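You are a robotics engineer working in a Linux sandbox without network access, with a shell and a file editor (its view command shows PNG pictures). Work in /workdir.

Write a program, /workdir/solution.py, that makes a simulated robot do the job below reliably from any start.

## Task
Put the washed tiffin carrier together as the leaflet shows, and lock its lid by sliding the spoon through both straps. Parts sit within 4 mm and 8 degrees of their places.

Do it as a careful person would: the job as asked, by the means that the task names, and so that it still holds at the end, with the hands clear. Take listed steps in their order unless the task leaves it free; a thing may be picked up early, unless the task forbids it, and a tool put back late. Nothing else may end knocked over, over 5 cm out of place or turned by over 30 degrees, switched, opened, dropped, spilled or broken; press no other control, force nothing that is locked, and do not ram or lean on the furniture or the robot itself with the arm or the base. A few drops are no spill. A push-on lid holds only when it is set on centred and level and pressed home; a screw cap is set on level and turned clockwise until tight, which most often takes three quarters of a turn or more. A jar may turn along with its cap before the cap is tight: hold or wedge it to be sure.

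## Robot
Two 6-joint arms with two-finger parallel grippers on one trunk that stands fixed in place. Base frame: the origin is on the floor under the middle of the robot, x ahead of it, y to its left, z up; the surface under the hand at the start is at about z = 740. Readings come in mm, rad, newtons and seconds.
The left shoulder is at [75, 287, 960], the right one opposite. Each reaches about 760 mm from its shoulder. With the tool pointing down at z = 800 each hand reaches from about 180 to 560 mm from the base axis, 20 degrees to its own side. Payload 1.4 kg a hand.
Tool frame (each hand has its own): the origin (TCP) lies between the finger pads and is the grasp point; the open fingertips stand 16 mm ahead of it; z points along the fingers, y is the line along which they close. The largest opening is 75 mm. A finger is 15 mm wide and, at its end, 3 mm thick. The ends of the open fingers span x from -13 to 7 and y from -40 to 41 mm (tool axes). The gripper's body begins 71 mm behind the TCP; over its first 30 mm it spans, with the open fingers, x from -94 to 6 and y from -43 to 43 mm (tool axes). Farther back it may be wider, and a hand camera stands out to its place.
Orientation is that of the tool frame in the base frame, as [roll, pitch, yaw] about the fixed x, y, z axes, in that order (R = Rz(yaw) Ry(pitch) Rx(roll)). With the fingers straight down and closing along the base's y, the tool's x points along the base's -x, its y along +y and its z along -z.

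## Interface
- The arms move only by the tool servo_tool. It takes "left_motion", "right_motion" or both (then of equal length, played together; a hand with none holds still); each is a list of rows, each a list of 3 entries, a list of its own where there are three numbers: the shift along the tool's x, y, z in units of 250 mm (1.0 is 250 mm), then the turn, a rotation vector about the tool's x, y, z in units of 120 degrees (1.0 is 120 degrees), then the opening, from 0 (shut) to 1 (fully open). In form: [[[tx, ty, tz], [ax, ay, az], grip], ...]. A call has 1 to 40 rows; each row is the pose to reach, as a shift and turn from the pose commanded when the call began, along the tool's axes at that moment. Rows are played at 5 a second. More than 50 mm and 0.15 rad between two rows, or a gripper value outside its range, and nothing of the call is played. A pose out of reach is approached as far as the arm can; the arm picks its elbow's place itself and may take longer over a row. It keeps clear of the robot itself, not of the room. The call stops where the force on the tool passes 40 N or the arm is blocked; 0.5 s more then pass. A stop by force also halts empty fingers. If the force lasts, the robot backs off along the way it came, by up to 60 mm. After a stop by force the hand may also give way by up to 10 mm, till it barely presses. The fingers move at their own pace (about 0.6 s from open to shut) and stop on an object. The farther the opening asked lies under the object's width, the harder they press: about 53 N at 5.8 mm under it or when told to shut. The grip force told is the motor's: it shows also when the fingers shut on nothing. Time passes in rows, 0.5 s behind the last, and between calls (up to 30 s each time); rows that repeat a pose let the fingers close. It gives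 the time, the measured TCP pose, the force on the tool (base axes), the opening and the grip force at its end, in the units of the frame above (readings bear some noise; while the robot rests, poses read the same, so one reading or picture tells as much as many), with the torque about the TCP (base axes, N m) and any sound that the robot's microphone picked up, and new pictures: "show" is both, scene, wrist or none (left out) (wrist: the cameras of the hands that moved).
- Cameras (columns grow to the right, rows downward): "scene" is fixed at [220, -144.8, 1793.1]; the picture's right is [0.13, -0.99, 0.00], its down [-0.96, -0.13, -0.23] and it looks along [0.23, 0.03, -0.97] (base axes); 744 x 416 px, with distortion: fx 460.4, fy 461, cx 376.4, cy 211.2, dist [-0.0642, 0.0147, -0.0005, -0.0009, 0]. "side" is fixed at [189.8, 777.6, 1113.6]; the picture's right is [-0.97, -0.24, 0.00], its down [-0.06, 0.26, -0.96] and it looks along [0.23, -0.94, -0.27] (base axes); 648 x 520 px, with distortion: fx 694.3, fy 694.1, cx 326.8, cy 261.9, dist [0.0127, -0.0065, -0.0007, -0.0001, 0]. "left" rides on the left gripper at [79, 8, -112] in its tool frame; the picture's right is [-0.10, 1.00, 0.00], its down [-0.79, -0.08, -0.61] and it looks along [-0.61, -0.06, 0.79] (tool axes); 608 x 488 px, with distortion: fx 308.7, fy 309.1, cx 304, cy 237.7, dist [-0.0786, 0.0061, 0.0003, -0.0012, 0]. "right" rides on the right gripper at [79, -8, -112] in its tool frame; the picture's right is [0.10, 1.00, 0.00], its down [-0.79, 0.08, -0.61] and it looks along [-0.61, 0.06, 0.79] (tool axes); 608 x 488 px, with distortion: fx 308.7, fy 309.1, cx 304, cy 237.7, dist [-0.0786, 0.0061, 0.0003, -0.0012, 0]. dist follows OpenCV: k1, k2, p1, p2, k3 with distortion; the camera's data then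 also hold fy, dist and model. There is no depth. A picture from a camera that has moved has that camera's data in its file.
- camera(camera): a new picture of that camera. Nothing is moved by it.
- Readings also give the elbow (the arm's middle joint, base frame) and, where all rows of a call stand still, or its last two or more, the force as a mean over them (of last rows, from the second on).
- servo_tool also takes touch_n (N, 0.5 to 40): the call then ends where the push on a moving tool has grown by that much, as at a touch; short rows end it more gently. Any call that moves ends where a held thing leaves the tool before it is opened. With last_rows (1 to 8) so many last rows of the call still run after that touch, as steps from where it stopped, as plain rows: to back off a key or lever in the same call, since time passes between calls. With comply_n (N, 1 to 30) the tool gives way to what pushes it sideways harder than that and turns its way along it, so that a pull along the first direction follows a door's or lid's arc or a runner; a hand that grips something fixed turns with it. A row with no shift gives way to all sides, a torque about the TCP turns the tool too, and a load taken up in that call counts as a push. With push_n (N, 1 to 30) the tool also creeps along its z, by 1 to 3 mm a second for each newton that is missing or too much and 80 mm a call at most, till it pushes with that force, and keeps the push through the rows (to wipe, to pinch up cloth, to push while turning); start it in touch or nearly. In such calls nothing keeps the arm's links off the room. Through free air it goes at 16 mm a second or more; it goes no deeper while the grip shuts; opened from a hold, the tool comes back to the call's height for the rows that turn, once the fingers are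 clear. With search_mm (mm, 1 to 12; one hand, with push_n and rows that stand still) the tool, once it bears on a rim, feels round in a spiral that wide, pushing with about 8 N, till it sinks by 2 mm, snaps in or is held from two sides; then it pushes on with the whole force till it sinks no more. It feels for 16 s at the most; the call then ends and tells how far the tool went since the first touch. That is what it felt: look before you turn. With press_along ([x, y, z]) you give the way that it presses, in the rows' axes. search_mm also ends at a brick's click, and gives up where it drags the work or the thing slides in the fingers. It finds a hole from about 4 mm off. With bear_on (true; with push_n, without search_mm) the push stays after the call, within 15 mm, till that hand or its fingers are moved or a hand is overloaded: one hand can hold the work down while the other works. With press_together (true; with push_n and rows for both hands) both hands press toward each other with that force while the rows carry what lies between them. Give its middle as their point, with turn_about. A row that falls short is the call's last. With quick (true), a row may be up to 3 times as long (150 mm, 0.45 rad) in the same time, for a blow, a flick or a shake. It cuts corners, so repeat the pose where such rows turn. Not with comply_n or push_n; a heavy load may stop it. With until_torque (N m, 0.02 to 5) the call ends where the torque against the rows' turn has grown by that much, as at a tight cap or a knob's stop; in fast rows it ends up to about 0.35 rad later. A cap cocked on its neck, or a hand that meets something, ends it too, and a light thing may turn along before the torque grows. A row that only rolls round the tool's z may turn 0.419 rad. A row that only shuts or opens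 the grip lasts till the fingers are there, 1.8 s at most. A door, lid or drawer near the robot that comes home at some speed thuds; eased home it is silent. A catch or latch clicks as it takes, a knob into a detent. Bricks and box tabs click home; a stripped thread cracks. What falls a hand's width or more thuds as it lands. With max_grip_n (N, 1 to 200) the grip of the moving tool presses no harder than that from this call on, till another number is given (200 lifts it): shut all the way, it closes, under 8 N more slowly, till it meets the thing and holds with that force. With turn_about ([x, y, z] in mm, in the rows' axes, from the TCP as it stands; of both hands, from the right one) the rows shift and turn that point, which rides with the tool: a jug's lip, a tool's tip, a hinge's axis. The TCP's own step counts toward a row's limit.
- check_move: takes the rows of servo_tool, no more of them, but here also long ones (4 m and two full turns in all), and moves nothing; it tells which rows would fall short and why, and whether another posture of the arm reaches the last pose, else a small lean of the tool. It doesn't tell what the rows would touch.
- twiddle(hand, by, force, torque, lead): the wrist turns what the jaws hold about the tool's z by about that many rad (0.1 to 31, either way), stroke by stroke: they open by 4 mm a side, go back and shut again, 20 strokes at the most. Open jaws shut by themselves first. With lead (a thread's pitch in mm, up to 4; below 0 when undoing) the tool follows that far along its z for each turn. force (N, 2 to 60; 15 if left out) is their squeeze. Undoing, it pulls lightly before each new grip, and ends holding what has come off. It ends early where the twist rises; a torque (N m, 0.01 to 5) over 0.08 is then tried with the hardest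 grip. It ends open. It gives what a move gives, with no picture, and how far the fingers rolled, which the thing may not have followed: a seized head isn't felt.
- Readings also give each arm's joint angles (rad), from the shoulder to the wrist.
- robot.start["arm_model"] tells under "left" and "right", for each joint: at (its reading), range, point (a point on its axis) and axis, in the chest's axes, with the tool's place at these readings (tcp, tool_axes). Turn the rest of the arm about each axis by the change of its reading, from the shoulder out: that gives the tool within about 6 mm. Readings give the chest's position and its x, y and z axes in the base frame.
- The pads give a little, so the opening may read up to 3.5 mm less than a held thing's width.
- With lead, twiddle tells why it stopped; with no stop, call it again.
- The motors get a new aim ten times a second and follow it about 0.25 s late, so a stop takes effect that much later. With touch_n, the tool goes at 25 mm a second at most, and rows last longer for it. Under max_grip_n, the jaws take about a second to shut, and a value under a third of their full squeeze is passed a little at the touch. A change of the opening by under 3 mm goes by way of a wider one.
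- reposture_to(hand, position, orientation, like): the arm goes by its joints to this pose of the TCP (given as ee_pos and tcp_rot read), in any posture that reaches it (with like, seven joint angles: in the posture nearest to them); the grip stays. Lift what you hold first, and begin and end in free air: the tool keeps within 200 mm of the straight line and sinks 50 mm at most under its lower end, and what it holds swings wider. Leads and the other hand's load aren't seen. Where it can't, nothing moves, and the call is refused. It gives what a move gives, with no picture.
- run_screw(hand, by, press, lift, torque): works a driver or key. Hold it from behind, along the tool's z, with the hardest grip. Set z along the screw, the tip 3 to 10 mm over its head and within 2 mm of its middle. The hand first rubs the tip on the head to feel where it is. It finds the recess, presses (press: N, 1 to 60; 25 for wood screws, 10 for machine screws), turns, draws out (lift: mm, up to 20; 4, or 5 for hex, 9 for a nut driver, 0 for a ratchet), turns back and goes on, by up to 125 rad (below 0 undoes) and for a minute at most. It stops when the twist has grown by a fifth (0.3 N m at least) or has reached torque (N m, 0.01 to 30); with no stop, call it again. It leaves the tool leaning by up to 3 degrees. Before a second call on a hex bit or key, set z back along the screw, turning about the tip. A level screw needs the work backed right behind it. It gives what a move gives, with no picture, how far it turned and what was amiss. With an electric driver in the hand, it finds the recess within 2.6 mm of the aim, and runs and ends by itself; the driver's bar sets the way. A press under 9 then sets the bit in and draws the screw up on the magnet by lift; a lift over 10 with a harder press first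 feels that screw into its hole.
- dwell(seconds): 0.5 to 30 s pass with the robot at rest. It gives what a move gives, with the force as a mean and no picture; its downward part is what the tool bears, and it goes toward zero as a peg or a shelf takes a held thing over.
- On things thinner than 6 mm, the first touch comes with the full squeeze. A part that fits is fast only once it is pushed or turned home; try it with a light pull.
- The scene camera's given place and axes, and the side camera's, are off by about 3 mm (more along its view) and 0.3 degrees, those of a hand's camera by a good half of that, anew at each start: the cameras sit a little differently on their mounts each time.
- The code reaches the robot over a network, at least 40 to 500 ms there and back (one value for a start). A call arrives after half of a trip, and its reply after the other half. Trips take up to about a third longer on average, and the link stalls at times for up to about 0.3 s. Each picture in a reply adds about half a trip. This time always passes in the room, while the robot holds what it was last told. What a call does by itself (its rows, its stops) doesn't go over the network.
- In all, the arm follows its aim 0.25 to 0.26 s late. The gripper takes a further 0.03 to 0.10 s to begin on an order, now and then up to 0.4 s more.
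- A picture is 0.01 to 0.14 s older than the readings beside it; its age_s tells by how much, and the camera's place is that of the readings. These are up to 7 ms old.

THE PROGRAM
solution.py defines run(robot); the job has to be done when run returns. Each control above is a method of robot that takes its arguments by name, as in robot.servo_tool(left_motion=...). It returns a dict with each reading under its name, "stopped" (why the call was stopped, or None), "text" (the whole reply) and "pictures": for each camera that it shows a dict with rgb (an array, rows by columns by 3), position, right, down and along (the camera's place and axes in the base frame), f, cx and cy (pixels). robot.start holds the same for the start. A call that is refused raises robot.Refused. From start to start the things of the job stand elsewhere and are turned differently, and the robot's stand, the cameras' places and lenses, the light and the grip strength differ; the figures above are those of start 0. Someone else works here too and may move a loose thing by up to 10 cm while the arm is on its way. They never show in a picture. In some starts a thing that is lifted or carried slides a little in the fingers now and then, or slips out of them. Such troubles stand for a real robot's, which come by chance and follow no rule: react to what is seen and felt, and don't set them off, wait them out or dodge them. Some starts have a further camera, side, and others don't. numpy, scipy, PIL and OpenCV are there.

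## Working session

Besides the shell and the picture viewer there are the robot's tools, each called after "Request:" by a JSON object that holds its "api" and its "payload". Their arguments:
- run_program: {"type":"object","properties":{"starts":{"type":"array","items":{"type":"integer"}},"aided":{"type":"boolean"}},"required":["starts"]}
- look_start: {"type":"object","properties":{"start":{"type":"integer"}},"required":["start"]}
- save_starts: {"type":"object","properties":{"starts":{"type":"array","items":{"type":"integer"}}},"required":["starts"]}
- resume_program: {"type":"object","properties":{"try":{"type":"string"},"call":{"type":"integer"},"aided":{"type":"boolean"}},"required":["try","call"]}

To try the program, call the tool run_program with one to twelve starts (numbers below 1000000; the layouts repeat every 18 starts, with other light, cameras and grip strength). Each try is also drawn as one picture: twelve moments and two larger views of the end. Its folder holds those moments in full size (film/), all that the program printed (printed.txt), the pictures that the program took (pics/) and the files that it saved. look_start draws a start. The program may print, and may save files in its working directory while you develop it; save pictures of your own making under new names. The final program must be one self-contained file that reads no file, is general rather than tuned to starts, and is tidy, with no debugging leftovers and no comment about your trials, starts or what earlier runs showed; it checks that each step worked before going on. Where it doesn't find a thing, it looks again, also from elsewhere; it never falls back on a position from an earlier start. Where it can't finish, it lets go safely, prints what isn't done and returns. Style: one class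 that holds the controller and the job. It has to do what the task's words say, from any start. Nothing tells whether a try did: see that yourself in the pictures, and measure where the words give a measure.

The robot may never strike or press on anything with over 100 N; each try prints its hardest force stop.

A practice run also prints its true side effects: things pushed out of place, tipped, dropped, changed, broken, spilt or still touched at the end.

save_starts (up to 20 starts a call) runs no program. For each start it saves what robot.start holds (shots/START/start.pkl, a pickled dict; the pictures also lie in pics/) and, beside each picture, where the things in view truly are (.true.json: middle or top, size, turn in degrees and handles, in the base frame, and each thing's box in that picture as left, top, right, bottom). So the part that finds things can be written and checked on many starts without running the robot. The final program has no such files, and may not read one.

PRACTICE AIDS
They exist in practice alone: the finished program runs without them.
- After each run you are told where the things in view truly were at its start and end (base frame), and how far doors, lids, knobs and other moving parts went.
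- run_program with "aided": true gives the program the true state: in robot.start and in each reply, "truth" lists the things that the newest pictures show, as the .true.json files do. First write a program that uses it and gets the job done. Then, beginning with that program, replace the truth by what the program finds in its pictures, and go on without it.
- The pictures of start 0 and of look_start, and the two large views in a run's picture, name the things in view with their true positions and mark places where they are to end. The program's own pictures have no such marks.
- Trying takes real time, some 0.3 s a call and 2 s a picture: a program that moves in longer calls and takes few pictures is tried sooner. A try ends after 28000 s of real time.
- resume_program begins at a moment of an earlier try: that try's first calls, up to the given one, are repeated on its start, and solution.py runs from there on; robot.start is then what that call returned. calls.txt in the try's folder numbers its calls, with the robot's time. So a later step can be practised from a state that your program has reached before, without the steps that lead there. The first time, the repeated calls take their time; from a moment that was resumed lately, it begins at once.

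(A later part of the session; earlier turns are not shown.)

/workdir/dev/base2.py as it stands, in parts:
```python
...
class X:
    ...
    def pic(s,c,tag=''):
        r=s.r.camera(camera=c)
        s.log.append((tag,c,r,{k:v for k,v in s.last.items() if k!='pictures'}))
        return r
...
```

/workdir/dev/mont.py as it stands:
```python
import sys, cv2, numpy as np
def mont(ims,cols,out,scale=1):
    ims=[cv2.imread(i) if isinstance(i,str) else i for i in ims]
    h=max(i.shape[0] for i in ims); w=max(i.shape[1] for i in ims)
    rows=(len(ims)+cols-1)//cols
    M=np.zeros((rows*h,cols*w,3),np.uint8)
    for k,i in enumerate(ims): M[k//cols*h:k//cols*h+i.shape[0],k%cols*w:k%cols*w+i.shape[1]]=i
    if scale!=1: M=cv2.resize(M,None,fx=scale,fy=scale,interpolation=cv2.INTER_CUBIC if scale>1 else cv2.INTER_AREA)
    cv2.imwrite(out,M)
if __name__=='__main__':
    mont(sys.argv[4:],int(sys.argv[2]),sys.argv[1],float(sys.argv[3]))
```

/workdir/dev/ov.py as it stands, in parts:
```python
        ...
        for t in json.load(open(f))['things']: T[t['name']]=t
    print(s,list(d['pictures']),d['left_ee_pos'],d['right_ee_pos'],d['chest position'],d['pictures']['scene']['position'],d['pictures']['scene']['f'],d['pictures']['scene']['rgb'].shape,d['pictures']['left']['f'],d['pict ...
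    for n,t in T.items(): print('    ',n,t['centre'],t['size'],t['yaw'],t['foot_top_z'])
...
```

View /workdir/v/a.png

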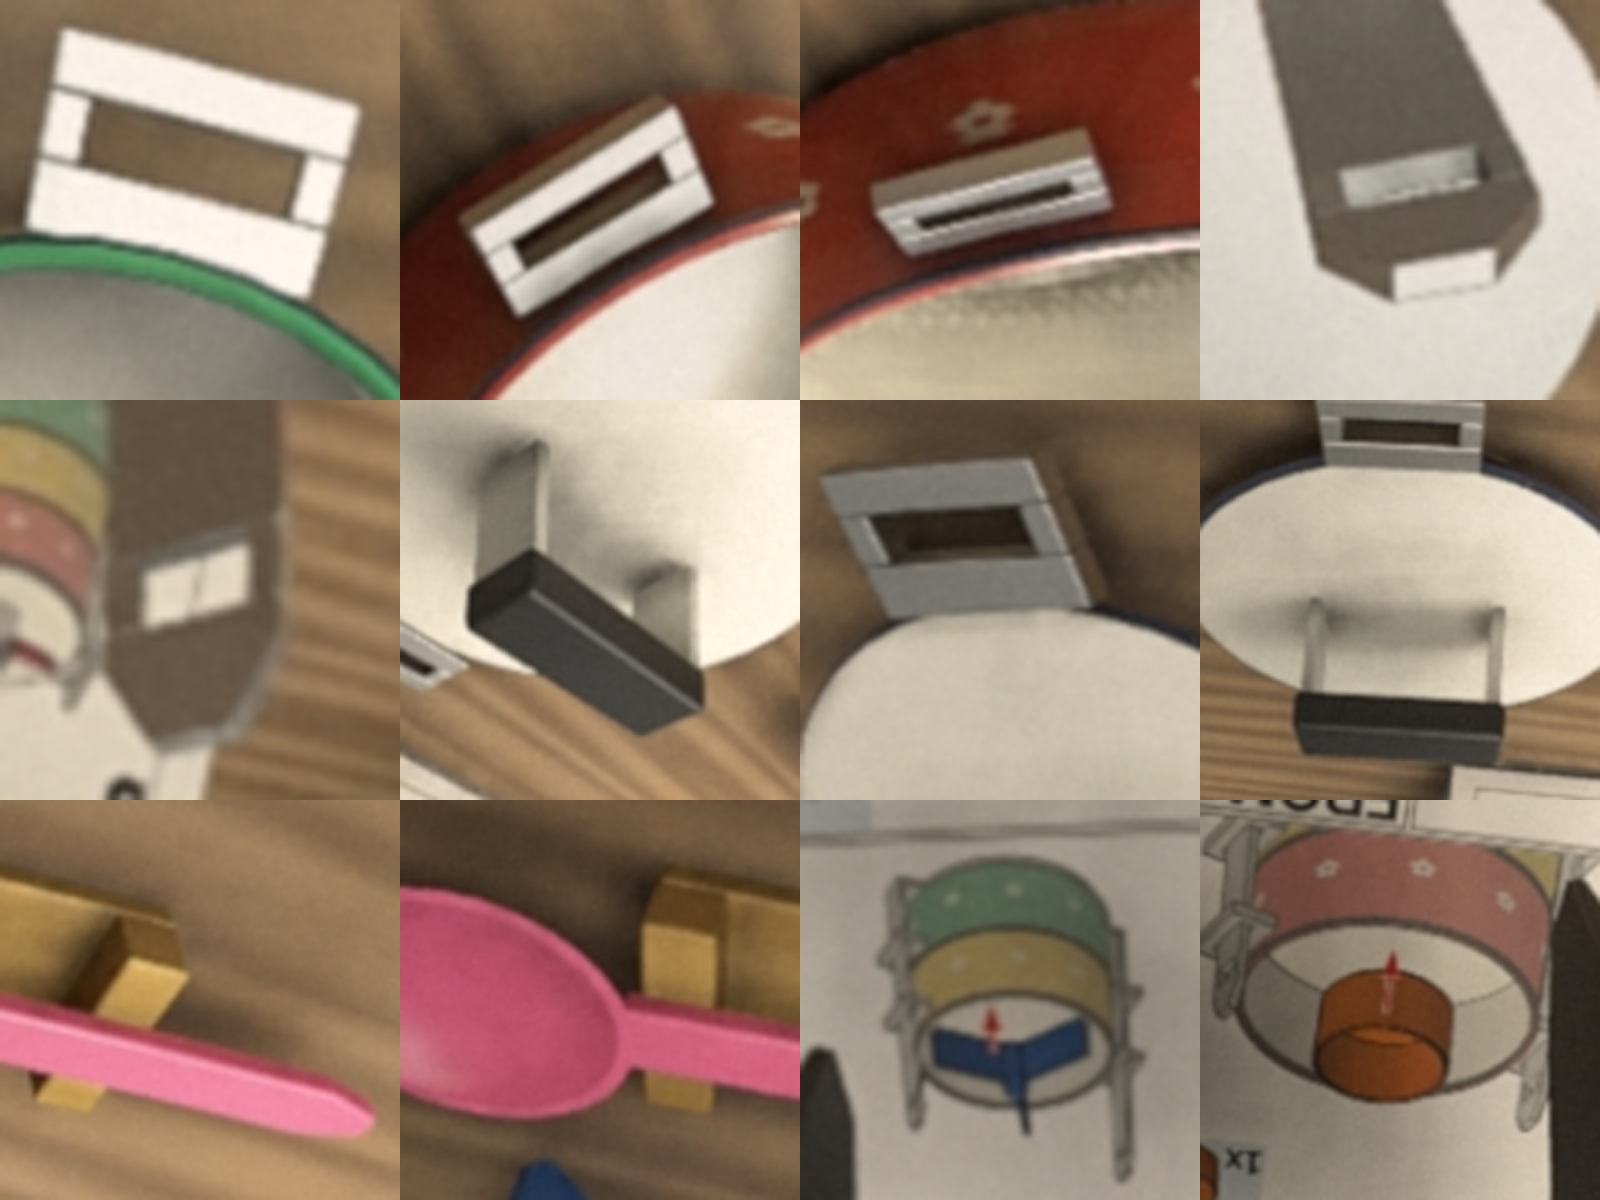

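```bash
cd /workdir
mkdir -p src && cat > src/a_geom.py <<'E'
import itertools
from types import SimpleNamespace

import cv2
import numpy as np
from scipy import ndimage
from scipy.spatial.transform import Rotation

inv = np.linalg.inv
norm = np.linalg.norm
DEG = np.pi / 180
TABLE = 740.0
HANDS = ("left", "right")


# ---------------------------------------------------------------- poses

def rotation(vector):
    return cv2.Rodrigues(np.array(vector, float))[0]


def rotvec(matrix):
    return Rotation.from_matrix(matrix[..., :3, :3]).as_rotvec()


def pose(place=(0, 0, 0), axes=np.eye(3)):
    out = np.eye(4)
    out[:3, :3], out[:3, 3] = axes, place
    return out


def shift(x=0.0, y=0.0, z=0.0):
    return pose((x, y, z))


def turn(x=0.0, y=0.0, z=0.0):
    return pose(axes=rotation((x, y, z)))


def upright(x, y, yaw, z=TABLE):
    return shift(x, y, z) @ turn(z=yaw)


def nudge(step):
    return pose(step[:3], rotation(step[3:]))


def carry(frame, points):
    """Points given in a frame (or a stack of frames), in the frame's parent."""
    return np.asarray(points, float) @ np.swapaxes(frame[..., :3, :3], -1, -2) + (
        frame[:3, 3] if frame.ndim == 2 else frame[..., None, :3, 3])


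def yaw_of(frame):
    return np.arctan2(frame[1, 0], frame[0, 0])


def lean_of(frame):
    return np.arccos(np.clip(frame[2, 2], -1, 1))


def wrap(angle, period=2 * np.pi):
    return (angle + period / 2) % period - period / 2


def unit(vectors):
    return vectors / (norm(vectors, axis=-1, keepdims=True) + 1e-12)


def twists(frame):
    """Maps a small shift and turn in a frame's own axes to a twist about the base's origin."""
    axes = frame[:3, :3]
    return np.block([[axes, np.cross(frame[:3, 3], axes.T).T], [np.zeros((3, 3)), axes]])


E
cat > src/b_mesh.py <<'E'
# ---------------------------------------------------------------- shapes of the parts

(WOOD, GREEN, YELLOW, RED, CREAM, STEEL, STRAP, BLACK, BLUE, ORANGE, PINK, ANY) = range(12)


def lathe(profile, paints, sides, stretch=1.0, middle=0.0):
    """Faces of a turned body; the profile of (radius, height) runs from below, round the outside."""
    angle = np.linspace(0, 2 * np.pi, sides + 1)
    ring = np.c_[stretch * np.cos(angle), np.sin(angle), 0 * angle] * (1 + (np.pi / sides) ** 2 / 3)
    rings = [ring * radius + (middle, 0, z) for radius, z in profile]
    return [([low[i], low[i + 1], high[i + 1], high[i]], paint)
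            for low, high, paint in zip(rings, rings[1:], paints) for i in range(sides)]


def block(low, high, paint, side_paint=None):
    """Faces of a solid between two anticlockwise quadrilaterals."""
    walls = [([low[i - 1], low[i], high[i], high[i - 1]], side_paint or paint) for i in range(4)]
    return walls + [(low[::-1], paint), (high, paint)]


def plate(x0, x1, y0, y1, z):
    return [(x0, y0, z), (x1, y0, z), (x1, y1, z), (x0, y1, z)]


def box(x0, x1, y0, y1, z0, z1, *paints):
    return block(plate(x0, x1, y0, y1, z0), plate(x0, x1, y0, y1, z1), *paints)


def around(solids, count):
    return [[(carry(turn(z=2 * np.pi * k / count), corners), paint) for corners, paint in solid]
            for solid in solids for k in range(count)]


def mesh(solids):
    """The faces of some solids, and their edges cut into short pieces."""
    faces = np.array([corners for solid in solids for corners, _ in solid], float)
    paints = np.array([paint for solid in solids for _, paint in solid])
    owners = [k for k, solid in enumerate(solids) for _ in solid]
    normals = unit(np.cross(faces[:, 2] - faces[:, 0], faces[:, 3] - faces[:, 1]))
    met, pieces, pairs = {}, [], []
    for f, i in itertools.product(range(len(faces)), range(4)):
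        a, b = faces[f, i - 1], faces[f, i]
        other = met.setdefault((owners[f], *sorted([tuple(a.round(3)), tuple(b.round(3))])), f)
        if norm(b - a) > 1 and (normals[f] @ normals[other] < 0.9999 or paints[f] != paints[other]):
            cuts = np.linspace(a, b, int(norm(b - a) / 9.7) + 2)
            pieces += zip(cuts, cuts[1:])
            pairs += [(f, other)] * (len(cuts) - 1)
    first, second = np.array(pairs).T
    sharp = ((normals[first] * normals[second]).sum(1) < 0.6) | (paints[first] != paints[second])
    return SimpleNamespace(faces=faces, paints=paints, normals=normals, edges=np.array(pieces),
                           first=first, second=second, sharp=sharp)


E
cat > dev/shapes.py <<'E'
D0=dict(tRo=55,tRi=52.5,tFoot=4,tFloor=6,tEarZ=40,earT=4,earW=15,slot0=60,slot1=67,slotW=11,earX=71.5,
 lR=55,lZ=8,lZ0=4,lEarZ=8.1,barX=9,barY=27,barZ=34,postX=8,post0=23,post1=26,barTop=44,
 fR=50,fZ=3,s0=62,s1=65,sW=9,sTip=4,sTop=161,sSh=152,h0=142,h1=149,hW=5.5,
 rR=49.5,rZ=7,rT=2,kR=7,kTop=31, dL=49.5,dT=1.5,dH=30,dR=7,dTop=31, cRo=24.8,cRi=22.5,cF=2.5,cH=28,cRb=24.8,
 pW=4.5,pT=4,pTip=-82,pSh=-72,pTW=2,bX=102,bA=22,bB=16.5,bZ=5,tH=46,pTT=4,pTB=0)
def shapes(D,only=None):
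    d=SimpleNamespace(**D)
    def ears(z):
        a=(z-d.earT,z,STEEL,STRAP)
        return around([box(53.5,d.slot0,-d.earW,d.earW,*a),box(d.slot1,d.earX,-d.earW,d.earW,*a),box(d.slot0,d.slot1,d.slotW,d.earW,*a),box(d.slot0,d.slot1,-d.earW,-d.slotW,*a)],2)
    def tin(c): return [lathe([(0,0),(50,0),(50,d.tFoot),(d.tRo,d.tFoot),(d.tRo,d.tH),(d.tRi,d.tH),(d.tRi,d.tFloor),(0,d.tFloor)],[c]*5+[CREAM]*2,40)]+ears(d.tEarZ)
    S=dict(green=lambda:tin(GREEN),yellow=lambda:tin(YELLOW),red=lambda:tin(RED),
     lid=lambda:[lathe([(0,0),(50,0),(50,d.lZ0),(d.lR,d.lZ0),(d.lR,d.lZ),(0,d.lZ)],[CREAM]*3+[BLACK,CREAM],40),box(-d.barX,d.barX,-d.barY,d.barY,d.barZ,d.barTop,BLACK)]+ears(d.lEarZ)+around([box(-d.postX,d.postX,d.post0,d.post1,d.lZ,d.barZ,STEEL)],2),
     frame=lambda:[lathe([(0,0),(d.fR,0),(d.fR,d.fZ),(0,d.fZ)],[STEEL,STRAP,STEEL],40)]+around([box(49,d.s0,-d.sW,d.sW,0,d.fZ,STEEL,STRAP),box(d.s0,d.s1,-d.sW,d.sW,0,d.h0,STEEL,STRAP),box(d.s0,d.s1,d.hW,d.sW,d.h0,d.h1,STRAP),box(d.s0,d.s1,-d.sW,-d.hW,d.h0,d.h1,STRAP),box(d.s0,d.s1,-d.sW,d.sW,d.h1,d.sSh,STRAP),block(plate(d.s0,d.s1,-d.sW,d.sW,d.sSh),plate(d.s0,d.s1,-d.sTip,d.sTip,d.sTop),STEEL,STRAP)],2),
     rack=lambda:[lathe([(0,d.rZ-d.rT),(d.rR,d.rZ-d.rT),(d.rR,d.rZ),(0,d.rZ)],[STEEL,STRAP,STEEL],40),lathe([(0,d.rZ),(d.kR,d.rZ),(d.kR,d.kTop),(0,d.kTop)],[BLACK]*3,14)],
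     divider=lambda:[lathe([(0,0),(d.dR,0),(d.dR,d.dTop),(0,d.dTop)],[BLUE]*3,14)]+around([box(6,d.dL,-d.dT,d.dT,0,d.dH,BLUE)],3),
     cup=lambda:[lathe([(0,0),(d.cRb,0),(d.cRo,d.cH),(d.cRi,d.cH),(d.cRi,d.cF),(0,d.cF)],[ORANGE]*5,28)],
     spoon=lambda:[box(d.pSh,81,-d.pW,d.pW,0,d.pT,PINK),block([(d.pTip,-d.pTW,d.pTB),(d.pSh,-d.pW,0),(d.pSh,d.pW,0),(d.pTip,d.pTW,d.pTB)],[(d.pTip,-d.pTW,d.pTT),(d.pSh,-d.pW,d.pT),(d.pSh,d.pW,d.pT),(d.pTip,d.pTW,d.pTT)],PINK),lathe([(0,-3),(d.bB*.55,-1.7),(d.bB*.9,1.5),(d.bB,d.bZ),(0,d.bZ)],[PINK]*4,24,d.bA/d.bB,d.bX)])
    return {k:mesh(v()) for k,v in S.items() if only is None or k in only}
E
cat > src/d_vision.py <<'E'
# ---------------------------------------------------------------- edges in pictures

STEP = 0.5  # px between the samples of a profile across an edge


def camera_pose(picture):
    axes = np.array([picture["right"], picture["down"], picture["along"]], float).T
    return pose(picture["position"], Rotation.from_matrix(axes).as_matrix())


def project(picture, points):
    """Pixels of points given in the camera's axes; those out of its sight land far outside."""
    depth = np.maximum(points[..., 2], 1e-3)
    x, y = np.clip(points[..., 0] / depth, -3, 3), np.clip(points[..., 1] / depth, -3, 3)
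    k1, k2, p1, p2, k3 = picture.get("dist", np.zeros(5))
    r2 = np.minimum(x * x + y * y, 2.5)
    radial = 1 + r2 * (k1 + r2 * (k2 + r2 * k3))
    u = x * radial + 2 * p1 * x * y + p2 * (r2 + 2 * x * x)
    v = y * radial + p1 * (r2 + 2 * y * y) + 2 * p2 * x * y
    return np.stack([picture["f"] * u + picture["cx"], picture.get("fy", picture["f"]) * v + picture["cy"]], -1)


def in_picture(picture, pixels, margin=3):
    rows, columns = picture["rgb"].shape[:2]
    return ((pixels > margin) & (pixels < (columns - 1 - margin, rows - 1 - margin))).all(-1)


def sample(image, pixels):
    flat = pixels.reshape(len(pixels), -1, 2).astype(np.float32)
    values = cv2.remap(image, flat, None, cv2.INTER_LINEAR, borderMode=cv2.BORDER_REPLICATE)
    return values.reshape(pixels.shape[:-1] + image.shape[2:])


def cast(bodies, rays):
    """Depth, paint, normal and body that each ray (z = 1) meets first; bodies are (mesh, pose in the camera)."""
    depth, paint = np.full(len(rays), 1e5), np.full(len(rays), ANY)
    normal, owner = np.zeros((len(rays), 3)), np.full(len(rays), -1)
    for k, (shape, where) in enumerate(bodies):
        faces, normals = carry(where, shape.faces), shape.normals @ where[:3, :3].T
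        offsets = (faces[:, 0] * normals).sum(1)
        front = (offsets < 0) & (faces[..., 2].max(1) > 5)
        if not front.any():
            continue
        faces, normals, offsets = faces[front], normals[front], offsets[front]
        flat = (faces[..., :2] / np.maximum(faces[..., 2:], 1)).reshape(-1, 2)
        near = np.flatnonzero(((rays[:, :2] > flat.min(0)) & (rays[:, :2] < flat.max(0))).all(1))
        walls = np.cross(faces, np.roll(faces, 1, 1)).astype(np.float32)
        some = rays[near].astype(np.float32)
        inside = np.logical_and.reduce([some @ walls[:, i].T >= -1e-3 for i in range(4)])
        ray, face = np.nonzero(inside)
        ray = near[ray]
        hit = offsets[face] / np.minimum((rays[ray] * normals[face]).sum(1), -1e-9)
        np.minimum.at(depth, ray, hit)
        ray, face = ray[hit <= depth[ray]], face[hit <= depth[ray]]
        paint[ray], normal[ray], owner[ray] = shape.paints[front][face], normals[face], k
    return depth, paint, normal, owner


def visible_edges(picture, bodies, screens=()):
    """The pieces of the bodies' edges that the picture should show, with the paint on either side."""
    ends, owner, index = [], [], []
    for k, (shape, where) in enumerate(bodies):
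        front = ((inv(where)[:3, 3] - shape.faces[:, 0]) * shape.normals).sum(1) > 0
        one, two = front[shape.first], front[shape.second]
        chosen = np.flatnonzero((one != two) | (shape.sharp & one))
        ends.append(carry(where, shape.edges[chosen]))
        owner.append(np.full(len(chosen), k))
        index.append(chosen)
    ends, owner, index = np.concatenate(ends), np.concatenate(owner), np.concatenate(index)
    pixels = project(picture, ends)
    keep = (in_picture(picture, pixels) & (ends[..., 2] > 25)).all(1) & (norm(pixels[:, 1] - pixels[:, 0], axis=1) > 1.2)
    ends, owner, index, pixels = ends[keep], owner[keep], index[keep], pixels[keep]
    flat = ends / ends[..., 2:]
    across = np.cross((0, 0, 1), unit(flat[:, 1] - flat[:, 0])) / picture["f"]
    points = np.einsum("pe,nec->npc", [[0.8, 0.2], [0.2, 0.8]], ends)
    rays = (points / points[..., 2:])[:, :, None] + np.multiply.outer(across, [-1.3, -0.05, 0.05, 1.3]).transpose(0, 2, 1)[:, None]
    depth, paint, normal, met = (a.reshape(rays.shape[:3] + a.shape[1:])
                                 for a in cast([*bodies, *screens], rays.reshape(-1, 3)))
    behind = depth - points[..., 2:]
    free = (behind[..., 1:3].max(2) > -0.5) & (met < len(bodies)).all(2) & (met == owner[:, None, None]).any(2)
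    seam = ((normal[:, :, 1] * normal[:, :, 2]).sum(2) > 0.9) & (paint[..., 1] == paint[..., 2]) & (
        abs(behind[..., 1:3]).max(2) < 4)
    keep = (free & ~seam).all(1)
    return SimpleNamespace(middle=ends[keep].mean(1), pixels=pixels[keep], owner=owner[keep], index=index[keep],
                           paints=paint[keep, 0][:, [0, 3]])


def colour_features(rgb):
    logs = np.log(rgb + 12.0)
    return np.stack([logs[..., 0] - logs[..., 1], logs[..., 2] - logs[..., 1], logs.max(-1)], -1)


def edge_candidates(picture, edges, reach):
    """For each piece: how it moves in the picture, and the offsets and merits of the edges seen across it."""
    along = edges.pixels[:, 1] - edges.pixels[:, 0]
    across = unit(along)[:, ::-1] * (-1, 1)
    offsets = np.arange(-reach - 2, reach + 2.1, STEP)
    points = edges.pixels[:, :1] + np.linspace(0.1, 0.9, 7)[:, None] * along[:, None]
    pixels = points[:, :, None] + offsets[:, None] * across[:, None, None]
    profile = sample(picture["rgb"].astype(np.float32), pixels).mean(1)
    slope = norm(ndimage.gaussian_filter1d(profile, 1.0, axis=1, order=1), axis=2) / STEP
    before, after = np.roll(slope, 1, 1), np.roll(slope, -1, 1)
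    peak = (slope > before) & (slope >= after) & (abs(offsets) <= reach) & in_picture(picture, pixels[:, 3], 1)
    place = offsets + STEP * 0.5 * (after - before) / np.maximum(2 * slope - before - after, 1e-6)
    contrast = slope / (profile.mean(2) + 40)
    merit = peak * contrast ** 2 / (contrast ** 2 + 0.09 ** 2)
    merit *= np.minimum(1, 2.5 * slope / (ndimage.maximum_filter1d(slope, 11, axis=1) + 1e-6)) ** 2
    features = colour_features(profile)
    for side, roll in ((0, 3), (1, -3)):
        merit *= 0.15 + 0.85 * np.roll(paint_match(features, edges.paints[:, side, None]), roll, 1)
    best = np.argsort(-merit, axis=1)[:, :3 + reach // 6]
    moved = project(picture, edges.middle[:, None] + 0.01 * np.eye(3)) - project(picture, edges.middle)[:, None]
    pull = np.einsum("nkc,nc->nk", moved, across) / 0.01
    merit = np.take_along_axis(merit, best, 1)
    return pull, np.where(merit > 0, np.take_along_axis(place, best, 1), 0), merit


E
cat > dev/lib.py <<'E'
import sys,os,glob,pickle,json,time
os.environ.setdefault('OPENBLAS_NUM_THREADS','1')
sys.path.insert(0,'/workdir/dev')
for _f in sorted(glob.glob('/workdir/src/*.py')): exec(compile(open(_f).read(),_f,'exec'))
from mont import mont
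np.set_printoptions(suppress=True,linewidth=200,precision=2)
TN={'tiffin frame':'frame','green tin':'green','yellow tin':'yellow','red tin':'red','rice rack':'rack','divider':'divider','sauce cup':'cup','tiffin lid':'lid','long spoon':'spoon'}
def truth_poses(things):
    out={}
    for t in things:
        if t['name'] in TN:
            n=TN[t['name']]; T=upright(t['centre'][0],t['centre'][1],t['yaw']*DEG,t['foot_top_z'][0])
            if n=='divider': T=T@shift(-11.7)
            if n=='spoon': T=T@shift(-21,0,3)
            out[n]=T
    return out
def shot_truth(s):
    return truth_poses([t for f in glob.glob(f'/workdir/shots/{s}/pics/*.true.json') for t in json.load(open(f))['things']])
def draw(pic,e,z=2,good=None):
    im=cv2.resize(pic['rgb'][:,:,::-1],None,fx=z,fy=z,interpolation=cv2.INTER_CUBIC)
    for i,(a,b) in enumerate(e.pixels):
        a,b=a*.8+b*.2,a*.2+b*.8
        cv2.line(im,tuple(np.round(((a+.5)*z-.5)*16).astype(int)),tuple(np.round(((b+.5)*z-.5)*16).astype(int)),(255,255,0) if good is None or good[i] else (255,0,255),1,cv2.LINE_AA,4)
    return im
E
cat > dev/t1.py <<'E'
exec(open('/workdir/dev/lib.py').read()); exec(open('/workdir/dev/shapes.py').read())
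st,log,ml=pickle.load(open('runs/004_start0/log.pkl','rb'))
S=shapes(D0); ims=[]
for i in [0,3,7,11,14,21]:
    t,c,r,l=log[i]; pic=r['pictures'][c]; P={**shot_truth(0),**truth_poses(r['truth'])}
    C=inv(camera_pose(pic)); t0=time.time()
    e=visible_edges(pic,[(S[n],C@T) for n,T in P.items()]); print(len(e.owner),time.time()-t0)
    ims.append(draw(pic,e,1)[:330])
mont(ims,3,'v/a.png')
E
python3 dev/t1.py
```

```text
647 0.015396356582641602
199 0.006017923355102539
696 0.015020370483398438
846 0.01957535743713379
326 0.01027536392211914
717 0.01650214195251465
```

View /workdir/v/a.png

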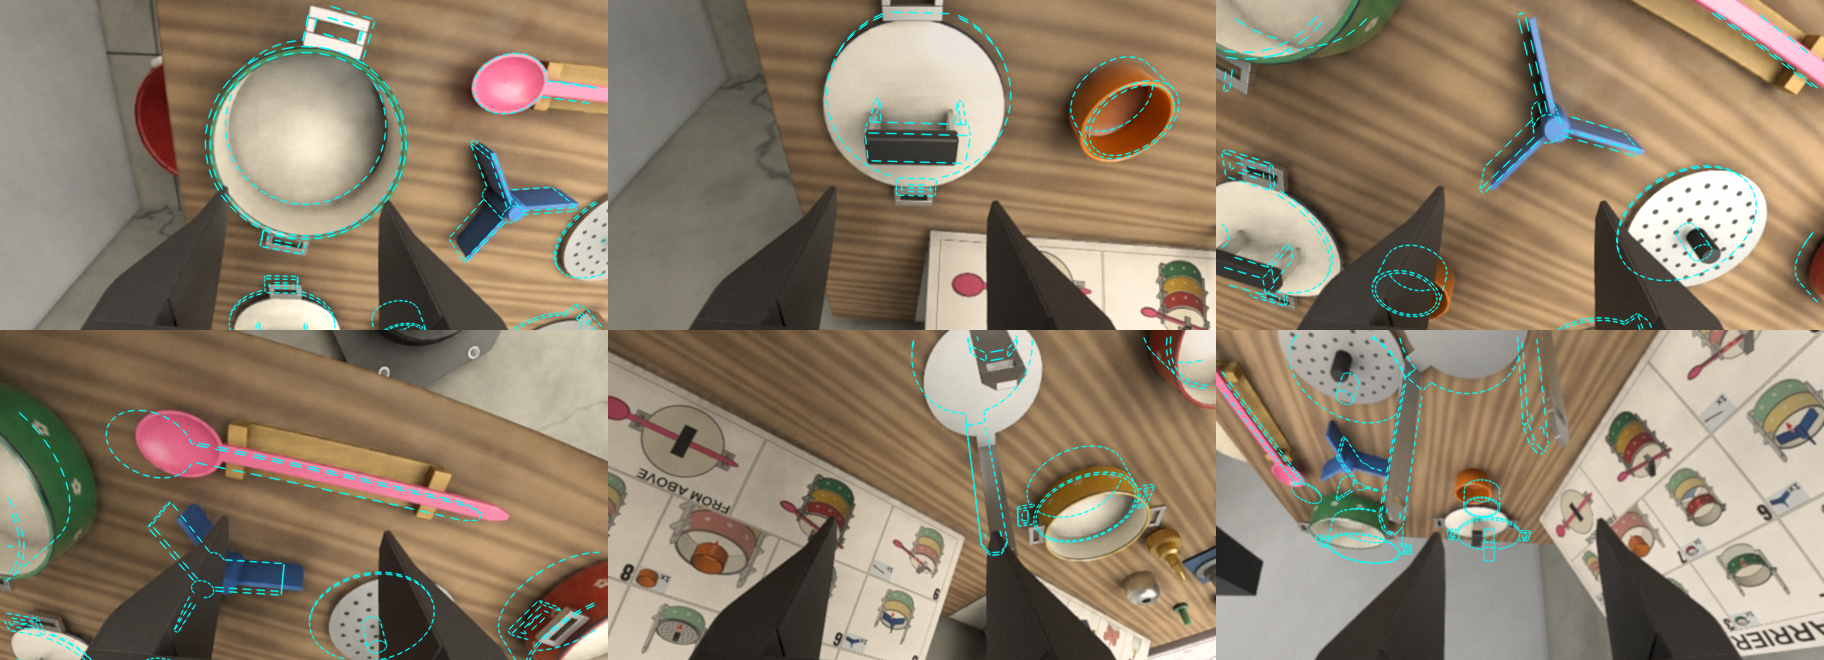

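```bash
cd /workdir && cat > dev/t2.py <<'E'
exec(open('/workdir/dev/lib.py').read())
from scipy.optimize import minimize
st,log,ml=pickle.load(open('runs/004_start0/log.pkl','rb'))
data=[]
for ids,w in ((range(0,19),75),([19,20,21,22,24],75),([26,27,29],0)):
    ims=np.array([log[i][2]['pictures'][log[i][1]]['rgb'] for i in ids]).astype(float)
    m=(np.percentile(ims[...,0],80,axis=0)<95)
    t,c,r,l=log[ids[0]]; pic=r['pictures'][c]
    T=pose(l[c+'_ee_pos'],Rotation.from_euler('xyz',l[c+'_tcp_rot']).as_matrix())
    M=inv(T)@camera_pose(pic); print(c,M[:3,3],rotvec(M).round(4).tolist())
    data.append((pic,inv(M),w,m))
def solids(p,w):
    zs=[16,-10,-40,-71]
    secs=[[(p[3*i],w/2,z),(p[3*i+1],w/2+p[16+i],z),(p[12+i],w/2+p[3*i+2],z),(p[3*i],w/2+p[3*i+2],z)] for i,z in enumerate(zs)]
    a=[block(secs[i+1],secs[i],BLACK) for i in range(3)]
    return a+[[([(x,-y,z) for x,y,z in c][::-1],q) for c,q in s] for s in a]
def render(p,d):
    pic,M,w,m=d; im=np.zeros(m.shape,np.uint8)
    for s in solids(p,w):
        px=project(pic,carry(M,np.array([c for c,_ in s]).reshape(-1,3)))
        cv2.fillConvexPoly(im,cv2.convexHull(np.round(px*16).astype(np.int32)),255,cv2.LINE_AA,4)
    return im/255
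p0=np.array([-7,2,3,-16,6,7,-40,6,15,-85,6,28, 2,4,4,4, 0,0,0,0.])
def f(p): return sum((abs(render(p,d)-d[3])[170:335,60:550]).sum() for d in data)+.5*((p-p0)**2).sum()
r=minimize(f,p0,method='Powell',options=dict(maxfev=5000)); print(r.fun,r.x[:12].reshape(4,3),r.x[12:])
ims=[]
for d in data:
    im=d[0]['rgb'][:,:,::-1].copy(); e=cv2.Canny((render(r.x,d)*255).astype(np.uint8),50,100); im[e>0]=(0,255,0); ims.append(im[160:400,50:560])
mont(ims,3,'v/a.png')
E
python3 dev/t2.py
```

```text
right [  79.4    -7.55 -112.88] [-0.5317, -0.4868, 1.4153]
left [  78.72    6.97 -111.96] [-0.4943, -0.5501, 1.6008]
left [  78.45    6.26 -111.91] [-0.4961, -0.5486, 1.6001]
5756.481689627087 [[ -1.34   2.23   2.52]
 [-20.7    6.     6.36]
 [-40.47   6.    18.89]
 [-85.     6.    23.81]] [ 6.63  7.18  7.36  6.8   0.96 -0.1  -0.    0.  ]
```

View /workdir/v/a.png

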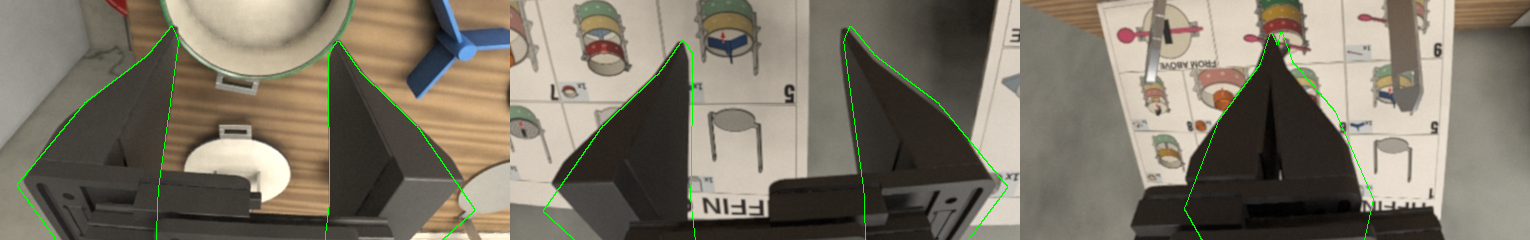

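```bash
cd /workdir && cat >> src/d_vision.py <<'E'
def paint_match(features, paints):
    """How well colours suit paints, from 0 to 1."""
    off = features - PAINT_MEAN[paints]
    return 1 / (1 + (np.einsum("...i,...ij->...j", off, PAINT_WEIGHT[paints]) ** 2).sum(-1) ** 2 / 64)


def match_edges(design, offsets, merits, weights, origin, tries, widths):
    """The most likely z, a standard normal, where design @ (z - origin) should equal one offset of each row."""
    _, strength, axes = np.linalg.svd(design, full_matrices=False)
    axes = axes[:max(1, (strength > 0.2).sum())]
    small = (design @ axes.T).astype(np.float32)
    aims = (offsets + (design @ origin)[:, None]).astype(np.float32)
    merits, weights = merits.astype(np.float32), weights.astype(np.float32)
    guess = np.random.default_rng(len(design)).standard_normal((tries, len(axes))).astype(np.float32)
    guess[:, 8:] *= 0.5
    guess[0] = axes @ origin
    for width in widths:
        for _ in range(5):
            miss = aims - (guess @ small.T)[..., None]
            share = merits * np.exp(np.maximum(-0.5 * (miss / width) ** 2, -30))
            total = share.sum(2) + 0.12
            trust = weights * (1 - 0.12 / total)
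            stiffness = (small.T * trust.mean(0)) @ small / width ** 2 + np.eye(len(axes))
            force = (weights * (share * miss).sum(2) / total) @ small / width ** 2 - guess
            score = np.log(total) @ weights - 0.5 * (guess ** 2).sum(1)
            guess = guess + (force @ inv(stiffness)).astype(np.float32)
        order = np.argsort(-score)
        guess, trust = guess[order], trust[order]
        seen = guess[:80] @ small.T
        twin = np.triu(abs(seen[:, None] - seen).max(2) < 0.4 * width, 1).any(0)
        guess = guess[:80][~twin][:max(4, len(guess) // 3)]
    return guess[0] @ axes, trust[0] / weights


E
cat > src/c2_hand.py <<'E'
def finger(margin):
    """One finger with its pad on y = 0, grown by a margin."""
    cuts = [plate(x0 - margin, 6 + margin, -margin, y1 + margin, z) for x0, y1, z in
            ((-85, 25, -71), (-41, 19, -40), (-21, 7, -10), (-2, 2.5, 16 + margin))]
    return [block(low, high, BLACK) for low, high in zip(cuts, cuts[1:])]


FINGERS = (mesh(finger(2.5)), mesh([[([(x, -y, z) for x, y, z in corners[::-1]], paint) for corners, paint in solid]
                                    for solid in finger(2.5)]))
PALM = mesh([box(-96, 9, -58, 58, -130, -64, BLACK)])


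def hand_screens(tool, opening):
    return [(PALM, tool), (FINGERS[0], tool @ shift(y=opening / 2)), (FINGERS[1], tool @ shift(y=-opening / 2))]


E
cat > src/c3_paint.py <<'E'
PAINT_MEAN = np.zeros((12, 3))
PAINT_WEIGHT = np.zeros((12, 3, 3))
E
cat >> dev/lib.py <<'E'
def tcp(r,h): return pose(r[h+'_ee_pos'],Rotation.from_euler('xyz',r[h+'_tcp_rot']).as_matrix())
_st=pickle.load(open('/workdir/shots/0/start.pkl','rb'))
MOUNT={h:inv(tcp(_st,h))@camera_pose(_st['pictures'][h]) for h in HANDS}
def fitcam(pic,c,S,P,w=75):
    """camera pose with objects at given poses"""
    C0=camera_pose(pic); hand=c in HANDS
    piv=inv(MOUNT[c])@shift(-45,0,-200) if hand else np.eye(4)
    sd=np.array([5,5,5,.045,.045,.045]) if hand else np.array([3,3,5,.006,.006,.006])
    z=np.zeros(6)
    for reach,tries,widths in ([(45,300,[6,3,1.5])] if hand else [(12,40,[3,1.5])])+[(8,1,[2,1]),(4,1,[.8])]:
        B=C0@piv@nudge(z*sd); C=B@inv(piv)
        bodies=[(S[n],inv(C)@T) for n,T in P.items()]; scr=hand_screens(inv(MOUNT[c]),w) if hand else []
        e=visible_edges(pic,bodies,scr)
        pull,off,mer=edge_candidates(pic,e,reach)
        Jm=-np.c_[pull,np.cross(e.middle,pull)]@twists(piv)
        wt=np.minimum(1,norm(e.pixels[:,1]-e.pixels[:,0],axis=1)/8)*.5
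        k=slice(None,None,max(1,len(wt)//300) if tries>1 else 1)
        z,tr=match_edges((Jm*sd)[k],off[k],mer[k],wt[k],z,tries,widths)
    return C,e,tr,bodies,scr
E
cat > dev/colours.py <<'E'
exec(open('/workdir/dev/lib.py').read()); exec(open('/workdir/dev/shapes.py').read())
D=json.load(open('dev/D.json')) if os.path.exists('dev/D.json') else D0
S=shapes(D); F={k:[] for k in range(12)}
jobs=[]
for s in range(18):
    st=pickle.load(open(f'shots/{s}/start.pkl','rb'))
    for c in sys.argv[1:]: jobs.append((st['pictures'][c],c,shot_truth(s)))
if 'left' in sys.argv:
    st,log,ml=pickle.load(open('runs/004_start0/log.pkl','rb'))
    for t,c,r,l in log[:17]+log[20:23]: jobs.append((r['pictures'][c],c,{**shot_truth(0),**truth_poses(r['truth'])}))
q=[]
for pic,c,P in jobs:
    C,e,tr,bodies,scr=fitcam(pic,c,S,P); q.append(tr.mean())
    ac=unit(e.pixels[:,1]-e.pixels[:,0])[:,::-1]*(-1,1)
    for k in range(len(P)):
        m=e.owner==k
        if m.sum()<10 or tr[m].mean()<.4: continue
        m&=tr>.3
        for side,sg in((0,-1.5),(1,1.5)):
            f=colour_features(sample(pic['rgb'].astype(np.float32),e.pixels[m].mean(1)+sg*ac[m]))
            for p in range(12): F[p].append(f[e.paints[m,side]==p])
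print(np.round(q,2))
out='# Each paint\'s colour as (log red/green, log blue/green, log brightness): its mean, and the rows that whiten it.\nPAINTS = np.array([\n'
for p,n in enumerate('WOOD GREEN YELLOW RED CREAM STEEL STRAP BLACK BLUE ORANGE PINK ANY'.split()):
    f=np.concatenate(F[p]); 
    if p in(0,11): m=np.zeros(3); W=np.zeros((3,3))
    else:
        w=np.ones(len(f))
        for it in range(10):
            m=np.average(f,0,w); Cv=np.cov(f.T,aweights=w)*1.2+np.diag([.04,.05,.1])**2
            d2=np.einsum('ni,ij,nj->n',f-m,inv(Cv),f-m); w=1/(1+(d2/8)**2)
        W=np.linalg.cholesky(inv(Cv)); print(n,len(f),m,np.sqrt(np.diag(Cv)))
    out+='    ['+', '.join('(%s)'%', '.join('%g'%(round(float(v),2 if i==0 else 1)+0) for v in r) for i,r in enumerate([m,*W]))+'],  # %s\n'%n.lower()
out+='])\nPAINT_MEAN, PAINT_WEIGHT = PAINTS[:, 0].astype(np.float32), PAINTS[:, 1:].astype(np.float32)\n\n\n'
open('src/c3_paint.py','w').write(out)
E
time python3 dev/colours.py scene side | tail -10 >/dev/null; time python3 dev/colours.py scene side left right
```

```text
[0.67 0.77 0.72 0.75 0.63 0.8  0.72 0.76 0.75 0.76 0.71 0.75 0.82 0.79 0.76 0.72 0.72 0.6  0.75 0.75 0.75 0.72 0.72 0.77 0.79 0.72 0.74 0.77 0.8  0.75 0.75 0.75 0.72 0.73 0.8  0.73 0.71 0.74 0.74
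 0.78 0.8  0.79 0.74 0.77 0.64 0.76 0.75 0.76 0.75 0.68 0.72 0.77 0.68 0.75 0.72 0.77 0.77 0.66 0.78 0.72 0.77 0.68 0.76 0.75 0.75 0.75 0.75 0.76 0.6  0.77 0.74 0.78 0.67 0.66 0.7  0.67 0.64 0.69
 0.61 0.63 0.69 0.74 0.75 0.68 0.69 0.7  0.79 0.76 0.72 0.62 0.69 0.59]
GREEN 5543 [-0.19 -0.23  4.66] [0.13 0.12 0.36]
YELLOW 5827 [ 0.17 -0.48  5.08] [0.1  0.25 0.3 ]
RED 6291 [ 0.43 -0.13  5.  ] [0.19 0.11 0.34]
CREAM 18577 [ 0.04 -0.09  5.17] [0.06 0.07 0.28]
STEEL 20325 [ 0.02 -0.04  5.1 ] [0.06 0.07 0.31]
STRAP 12818 [ 0.1  -0.13  4.72] [0.08 0.09 0.28]
BLACK 4902 [ 0.04 -0.05  4.23] [0.07 0.08 0.38]
BLUE 6670 [-0.2   0.26  4.79] [0.18 0.15 0.37]
ORANGE 7646 [ 0.53 -0.79  4.96] [0.14 0.35 0.27]
PINK 6077 [0.59 0.19 5.38] [0.11 0.09 0.19]
real	0m8.138s
user	0m7.625s
sys	0m0.756s

real	0m21.169s
user	0m21.054s
sys	0m0.852s
```

```bash
cd /workdir && cat > dev/ba.py <<'E'
exec(open('/workdir/dev/lib.py').read()); exec(open('/workdir/dev/shapes.py').read())
D={**D0,**(json.load(open('dev/D.json')) if os.path.exists('dev/D.json') else {})}
for a in sys.argv[1:]: k,v=a.split('='); D[k]=float(v)
S=shapes(D)
st,log,ml=pickle.load(open('runs/004_start0/log.pkl','rb'))
jobs=[]; O={}
for i in list(range(17))+[20,21,22,24]:
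    t,c,r,l=log[i]; P={**shot_truth(0),**truth_poses(r['truth'])}
    keys={n:(n,i>=17 and n in('frame','rack')) for n in P}
    for n in P: O.setdefault(keys[n],[P[n],np.zeros(6)])
    pic=r['pictures'][c]; jobs.append([pic,c,keys,fitcam(pic,c,S,P)[0]])
ok=list(O); dk=list(D); fixed=dict(tH=.2,sTop=.2,barTop=.25,kTop=.25,dTop=.25,cH=.25,earX=.15,s1=.15)
n=len(dk)+6*len(ok)+6*len(jobs); oo=len(dk); oc=oo+6*len(ok)
for it,sg in enumerate([2,1.5,1.2,1,.8,.7,.6]):
    S=shapes(D); dS={}
    for k in dk:
        own={'t':['green'],'l':['lid'],'f':['frame'],'h':['frame'],'r':['rack'],'k':['rack'],'d':['divider'],'c':['cup']}.get(k[0]) or (['green','lid'] if k[:3] in('ear','slo') else ['lid'] if k[:3] in('bar','pos') else ['frame'] if k[0]=='s' else ['spoon'])
        for nm,m in shapes({**D,k:D[k]+.002},own).items():
            if m.edges.shape==S[nm].edges.shape:
                for a in (['green','yellow','red'] if nm=='green' else [nm]): dS[k,a]=(m.edges-S[nm].edges).mean(1)/.002
    A=[];Of=[];Me=[];Wt=[]
    for j,(pic,c,keys,C) in enumerate(jobs):
        names=list(keys); bodies=[(S[a],inv(C)@O[keys[a]][0]@nudge(O[keys[a]][1])) for a in names]
        e=visible_edges(pic,bodies,hand_screens(inv(MOUNT[c]),75)); pull,off,mer=edge_candidates(pic,e,6)
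        Jm=np.zeros((len(off),n),np.float32); tw=np.c_[pull,np.cross(e.middle,pull)]; Jm[:,oc+6*j:oc+6*j+6]=-tw
        for b,a in enumerate(names):
            m=e.owner==b; i0=oo+6*ok.index(keys[a]); Jm[m,i0:i0+6]=tw[m]@twists(bodies[b][1])
            for i,k in enumerate(dk):
                if (k,a) in dS: Jm[m,i]=((dS[k,a][e.index[m]]@bodies[b][1][:3,:3].T)*pull[m]).sum(1)
        A.append(Jm);Of.append(off);Me.append(mer);Wt.append(np.minimum(1.5,norm(e.pixels[:,1]-e.pixels[:,0],axis=1)/8)*.5*np.minimum(1,(200/e.middle[:,2])**3))
    A,Of,Me,Wt=map(np.concatenate,(A,Of,Me,Wt))
    sd=np.r_[[fixed.get(k,2) for k in dk],np.concatenate([[.35,.35,.3 if k[0]=='spoon' else .01,1e-4,1e-4,.006] for k in ok]),np.tile([5,5,5,.03,.03,.03],len(jobs))]
    x0=np.r_[[D[k]-D0[k] if k in fixed else 0 for k in dk],np.concatenate([O[k][1] for k in ok]),np.zeros(6*len(jobs))]
    x=np.zeros(n)
    for _ in range(15):
        mi=Of-(A@x)[:,None]; sh=Me*np.exp(-.5*(mi/sg)**2); to=sh.sum(1)+.12; w=Wt*(1-.12/to)
        H=(A.T*w)@A/sg**2+np.diag(sd**-2.); x+=np.linalg.solve(H,A.T@(Wt*(sh*mi).sum(1)/to)/sg**2-(x+x0)/sd**2)
    for i,k in enumerate(dk): D[k]+=x[i]
    for i,k in enumerate(ok): O[k][1]+=x[oo+6*i:oo+6*i+6]
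    for j,jb in enumerate(jobs): jb[3]=jb[3]@nudge(x[oc+6*j:oc+6*j+6])
s=np.sqrt(np.diag(inv(H)))
print(' '.join('%s=%.2f%s'%(k,D[k],'?' if s[i]>.5 else '') for i,k in enumerate(dk)))
print({k[0]:O[k][1][:3] for k in ok})
json.dump(D,open('dev/D.json','w')); S=shapes(D)
def z(i,x,y,r=50):
    pic,c,keys,C=jobs[i]; e=visible_edges(pic,[(S[a],inv(C)@O[keys[a]][0]@nudge(O[keys[a]][1])) for a in keys],hand_screens(inv(MOUNT[c]),75))
    k=int(round(180/r)); r=180//k; x=min(max(x,r),608-r); y=max(y,r)
    return draw(pic,e,k)[(y-r)*k:(y+r)*k,(x-r)*k:(x+r)*k]
mont([z(0,338,40,45),z(10,500,210,60),z(14,390,40,45),z(16,372,150,30),z(5,300,110,60),z(4,305,75,70),z(12,470,110,60),z(12,200,70,60),z(10,330,130,60),z(8,340,90,60)],5,'v/a.png')
E
time python3 dev/ba.py
```

```text
tRo=55.04 tRi=52.72 tFoot=3.88 tFloor=7.25 tEarZ=39.53 earT=4.46 earW=14.45 slot0=60.53 slot1=66.55 slotW=10.53 earX=71.49 lR=54.57 lZ=9.64 lZ0=9.63 lEarZ=10.56 barX=8.54 barY=24.46 barZ=34.99 postX=7.81 post0=23.44 post1=23.50 barTop=43.09 fR=50.11 fZ=3.58 s0=64.57 s1=64.64 sW=10.05 sTip=4.76 sTop=160.91 sSh=151.63? h0=140.87 h1=146.96 hW=4.83 rR=49.69 rZ=6.98 rT=0.01 kR=6.58 kTop=30.91 dL=49.33 dT=1.50 dH=25.47 dR=6.34 dTop=30.79 cRo=25.15 cRi=23.08 cF=1.78 cH=27.96 cRb=21.16 pW=4.27 pT=3.82 pTip=-80.53? pSh=-73.97? pTW=1.99? bX=100.89 bA=23.27 bB=16.62 bZ=4.38 tH=45.59 pTT=3.87? pTB=0.97?
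{'frame': array([-0.17,  0.51, -0.  ]), 'green': array([ 0.18, -0.35, -0.  ]), 'yellow': array([ 0.12, -0.6 ,  0.  ]), 'red': array([-0.  , -0.08,  0.  ]), 'rack': array([ 0.18, -0.2 , -0.  ]), 'divider': array([-0.61, -0.18,  0.  ]), 'cup': array([ 0.05, -0.32,  0.  ]), 'lid': array([-0.01, -0.11, -0.  ]), 'spoon': array([ 0.05, -0.37,  0.25])}
real	0m21.440s
user	0m21.225s
sys	0m0.404s
```

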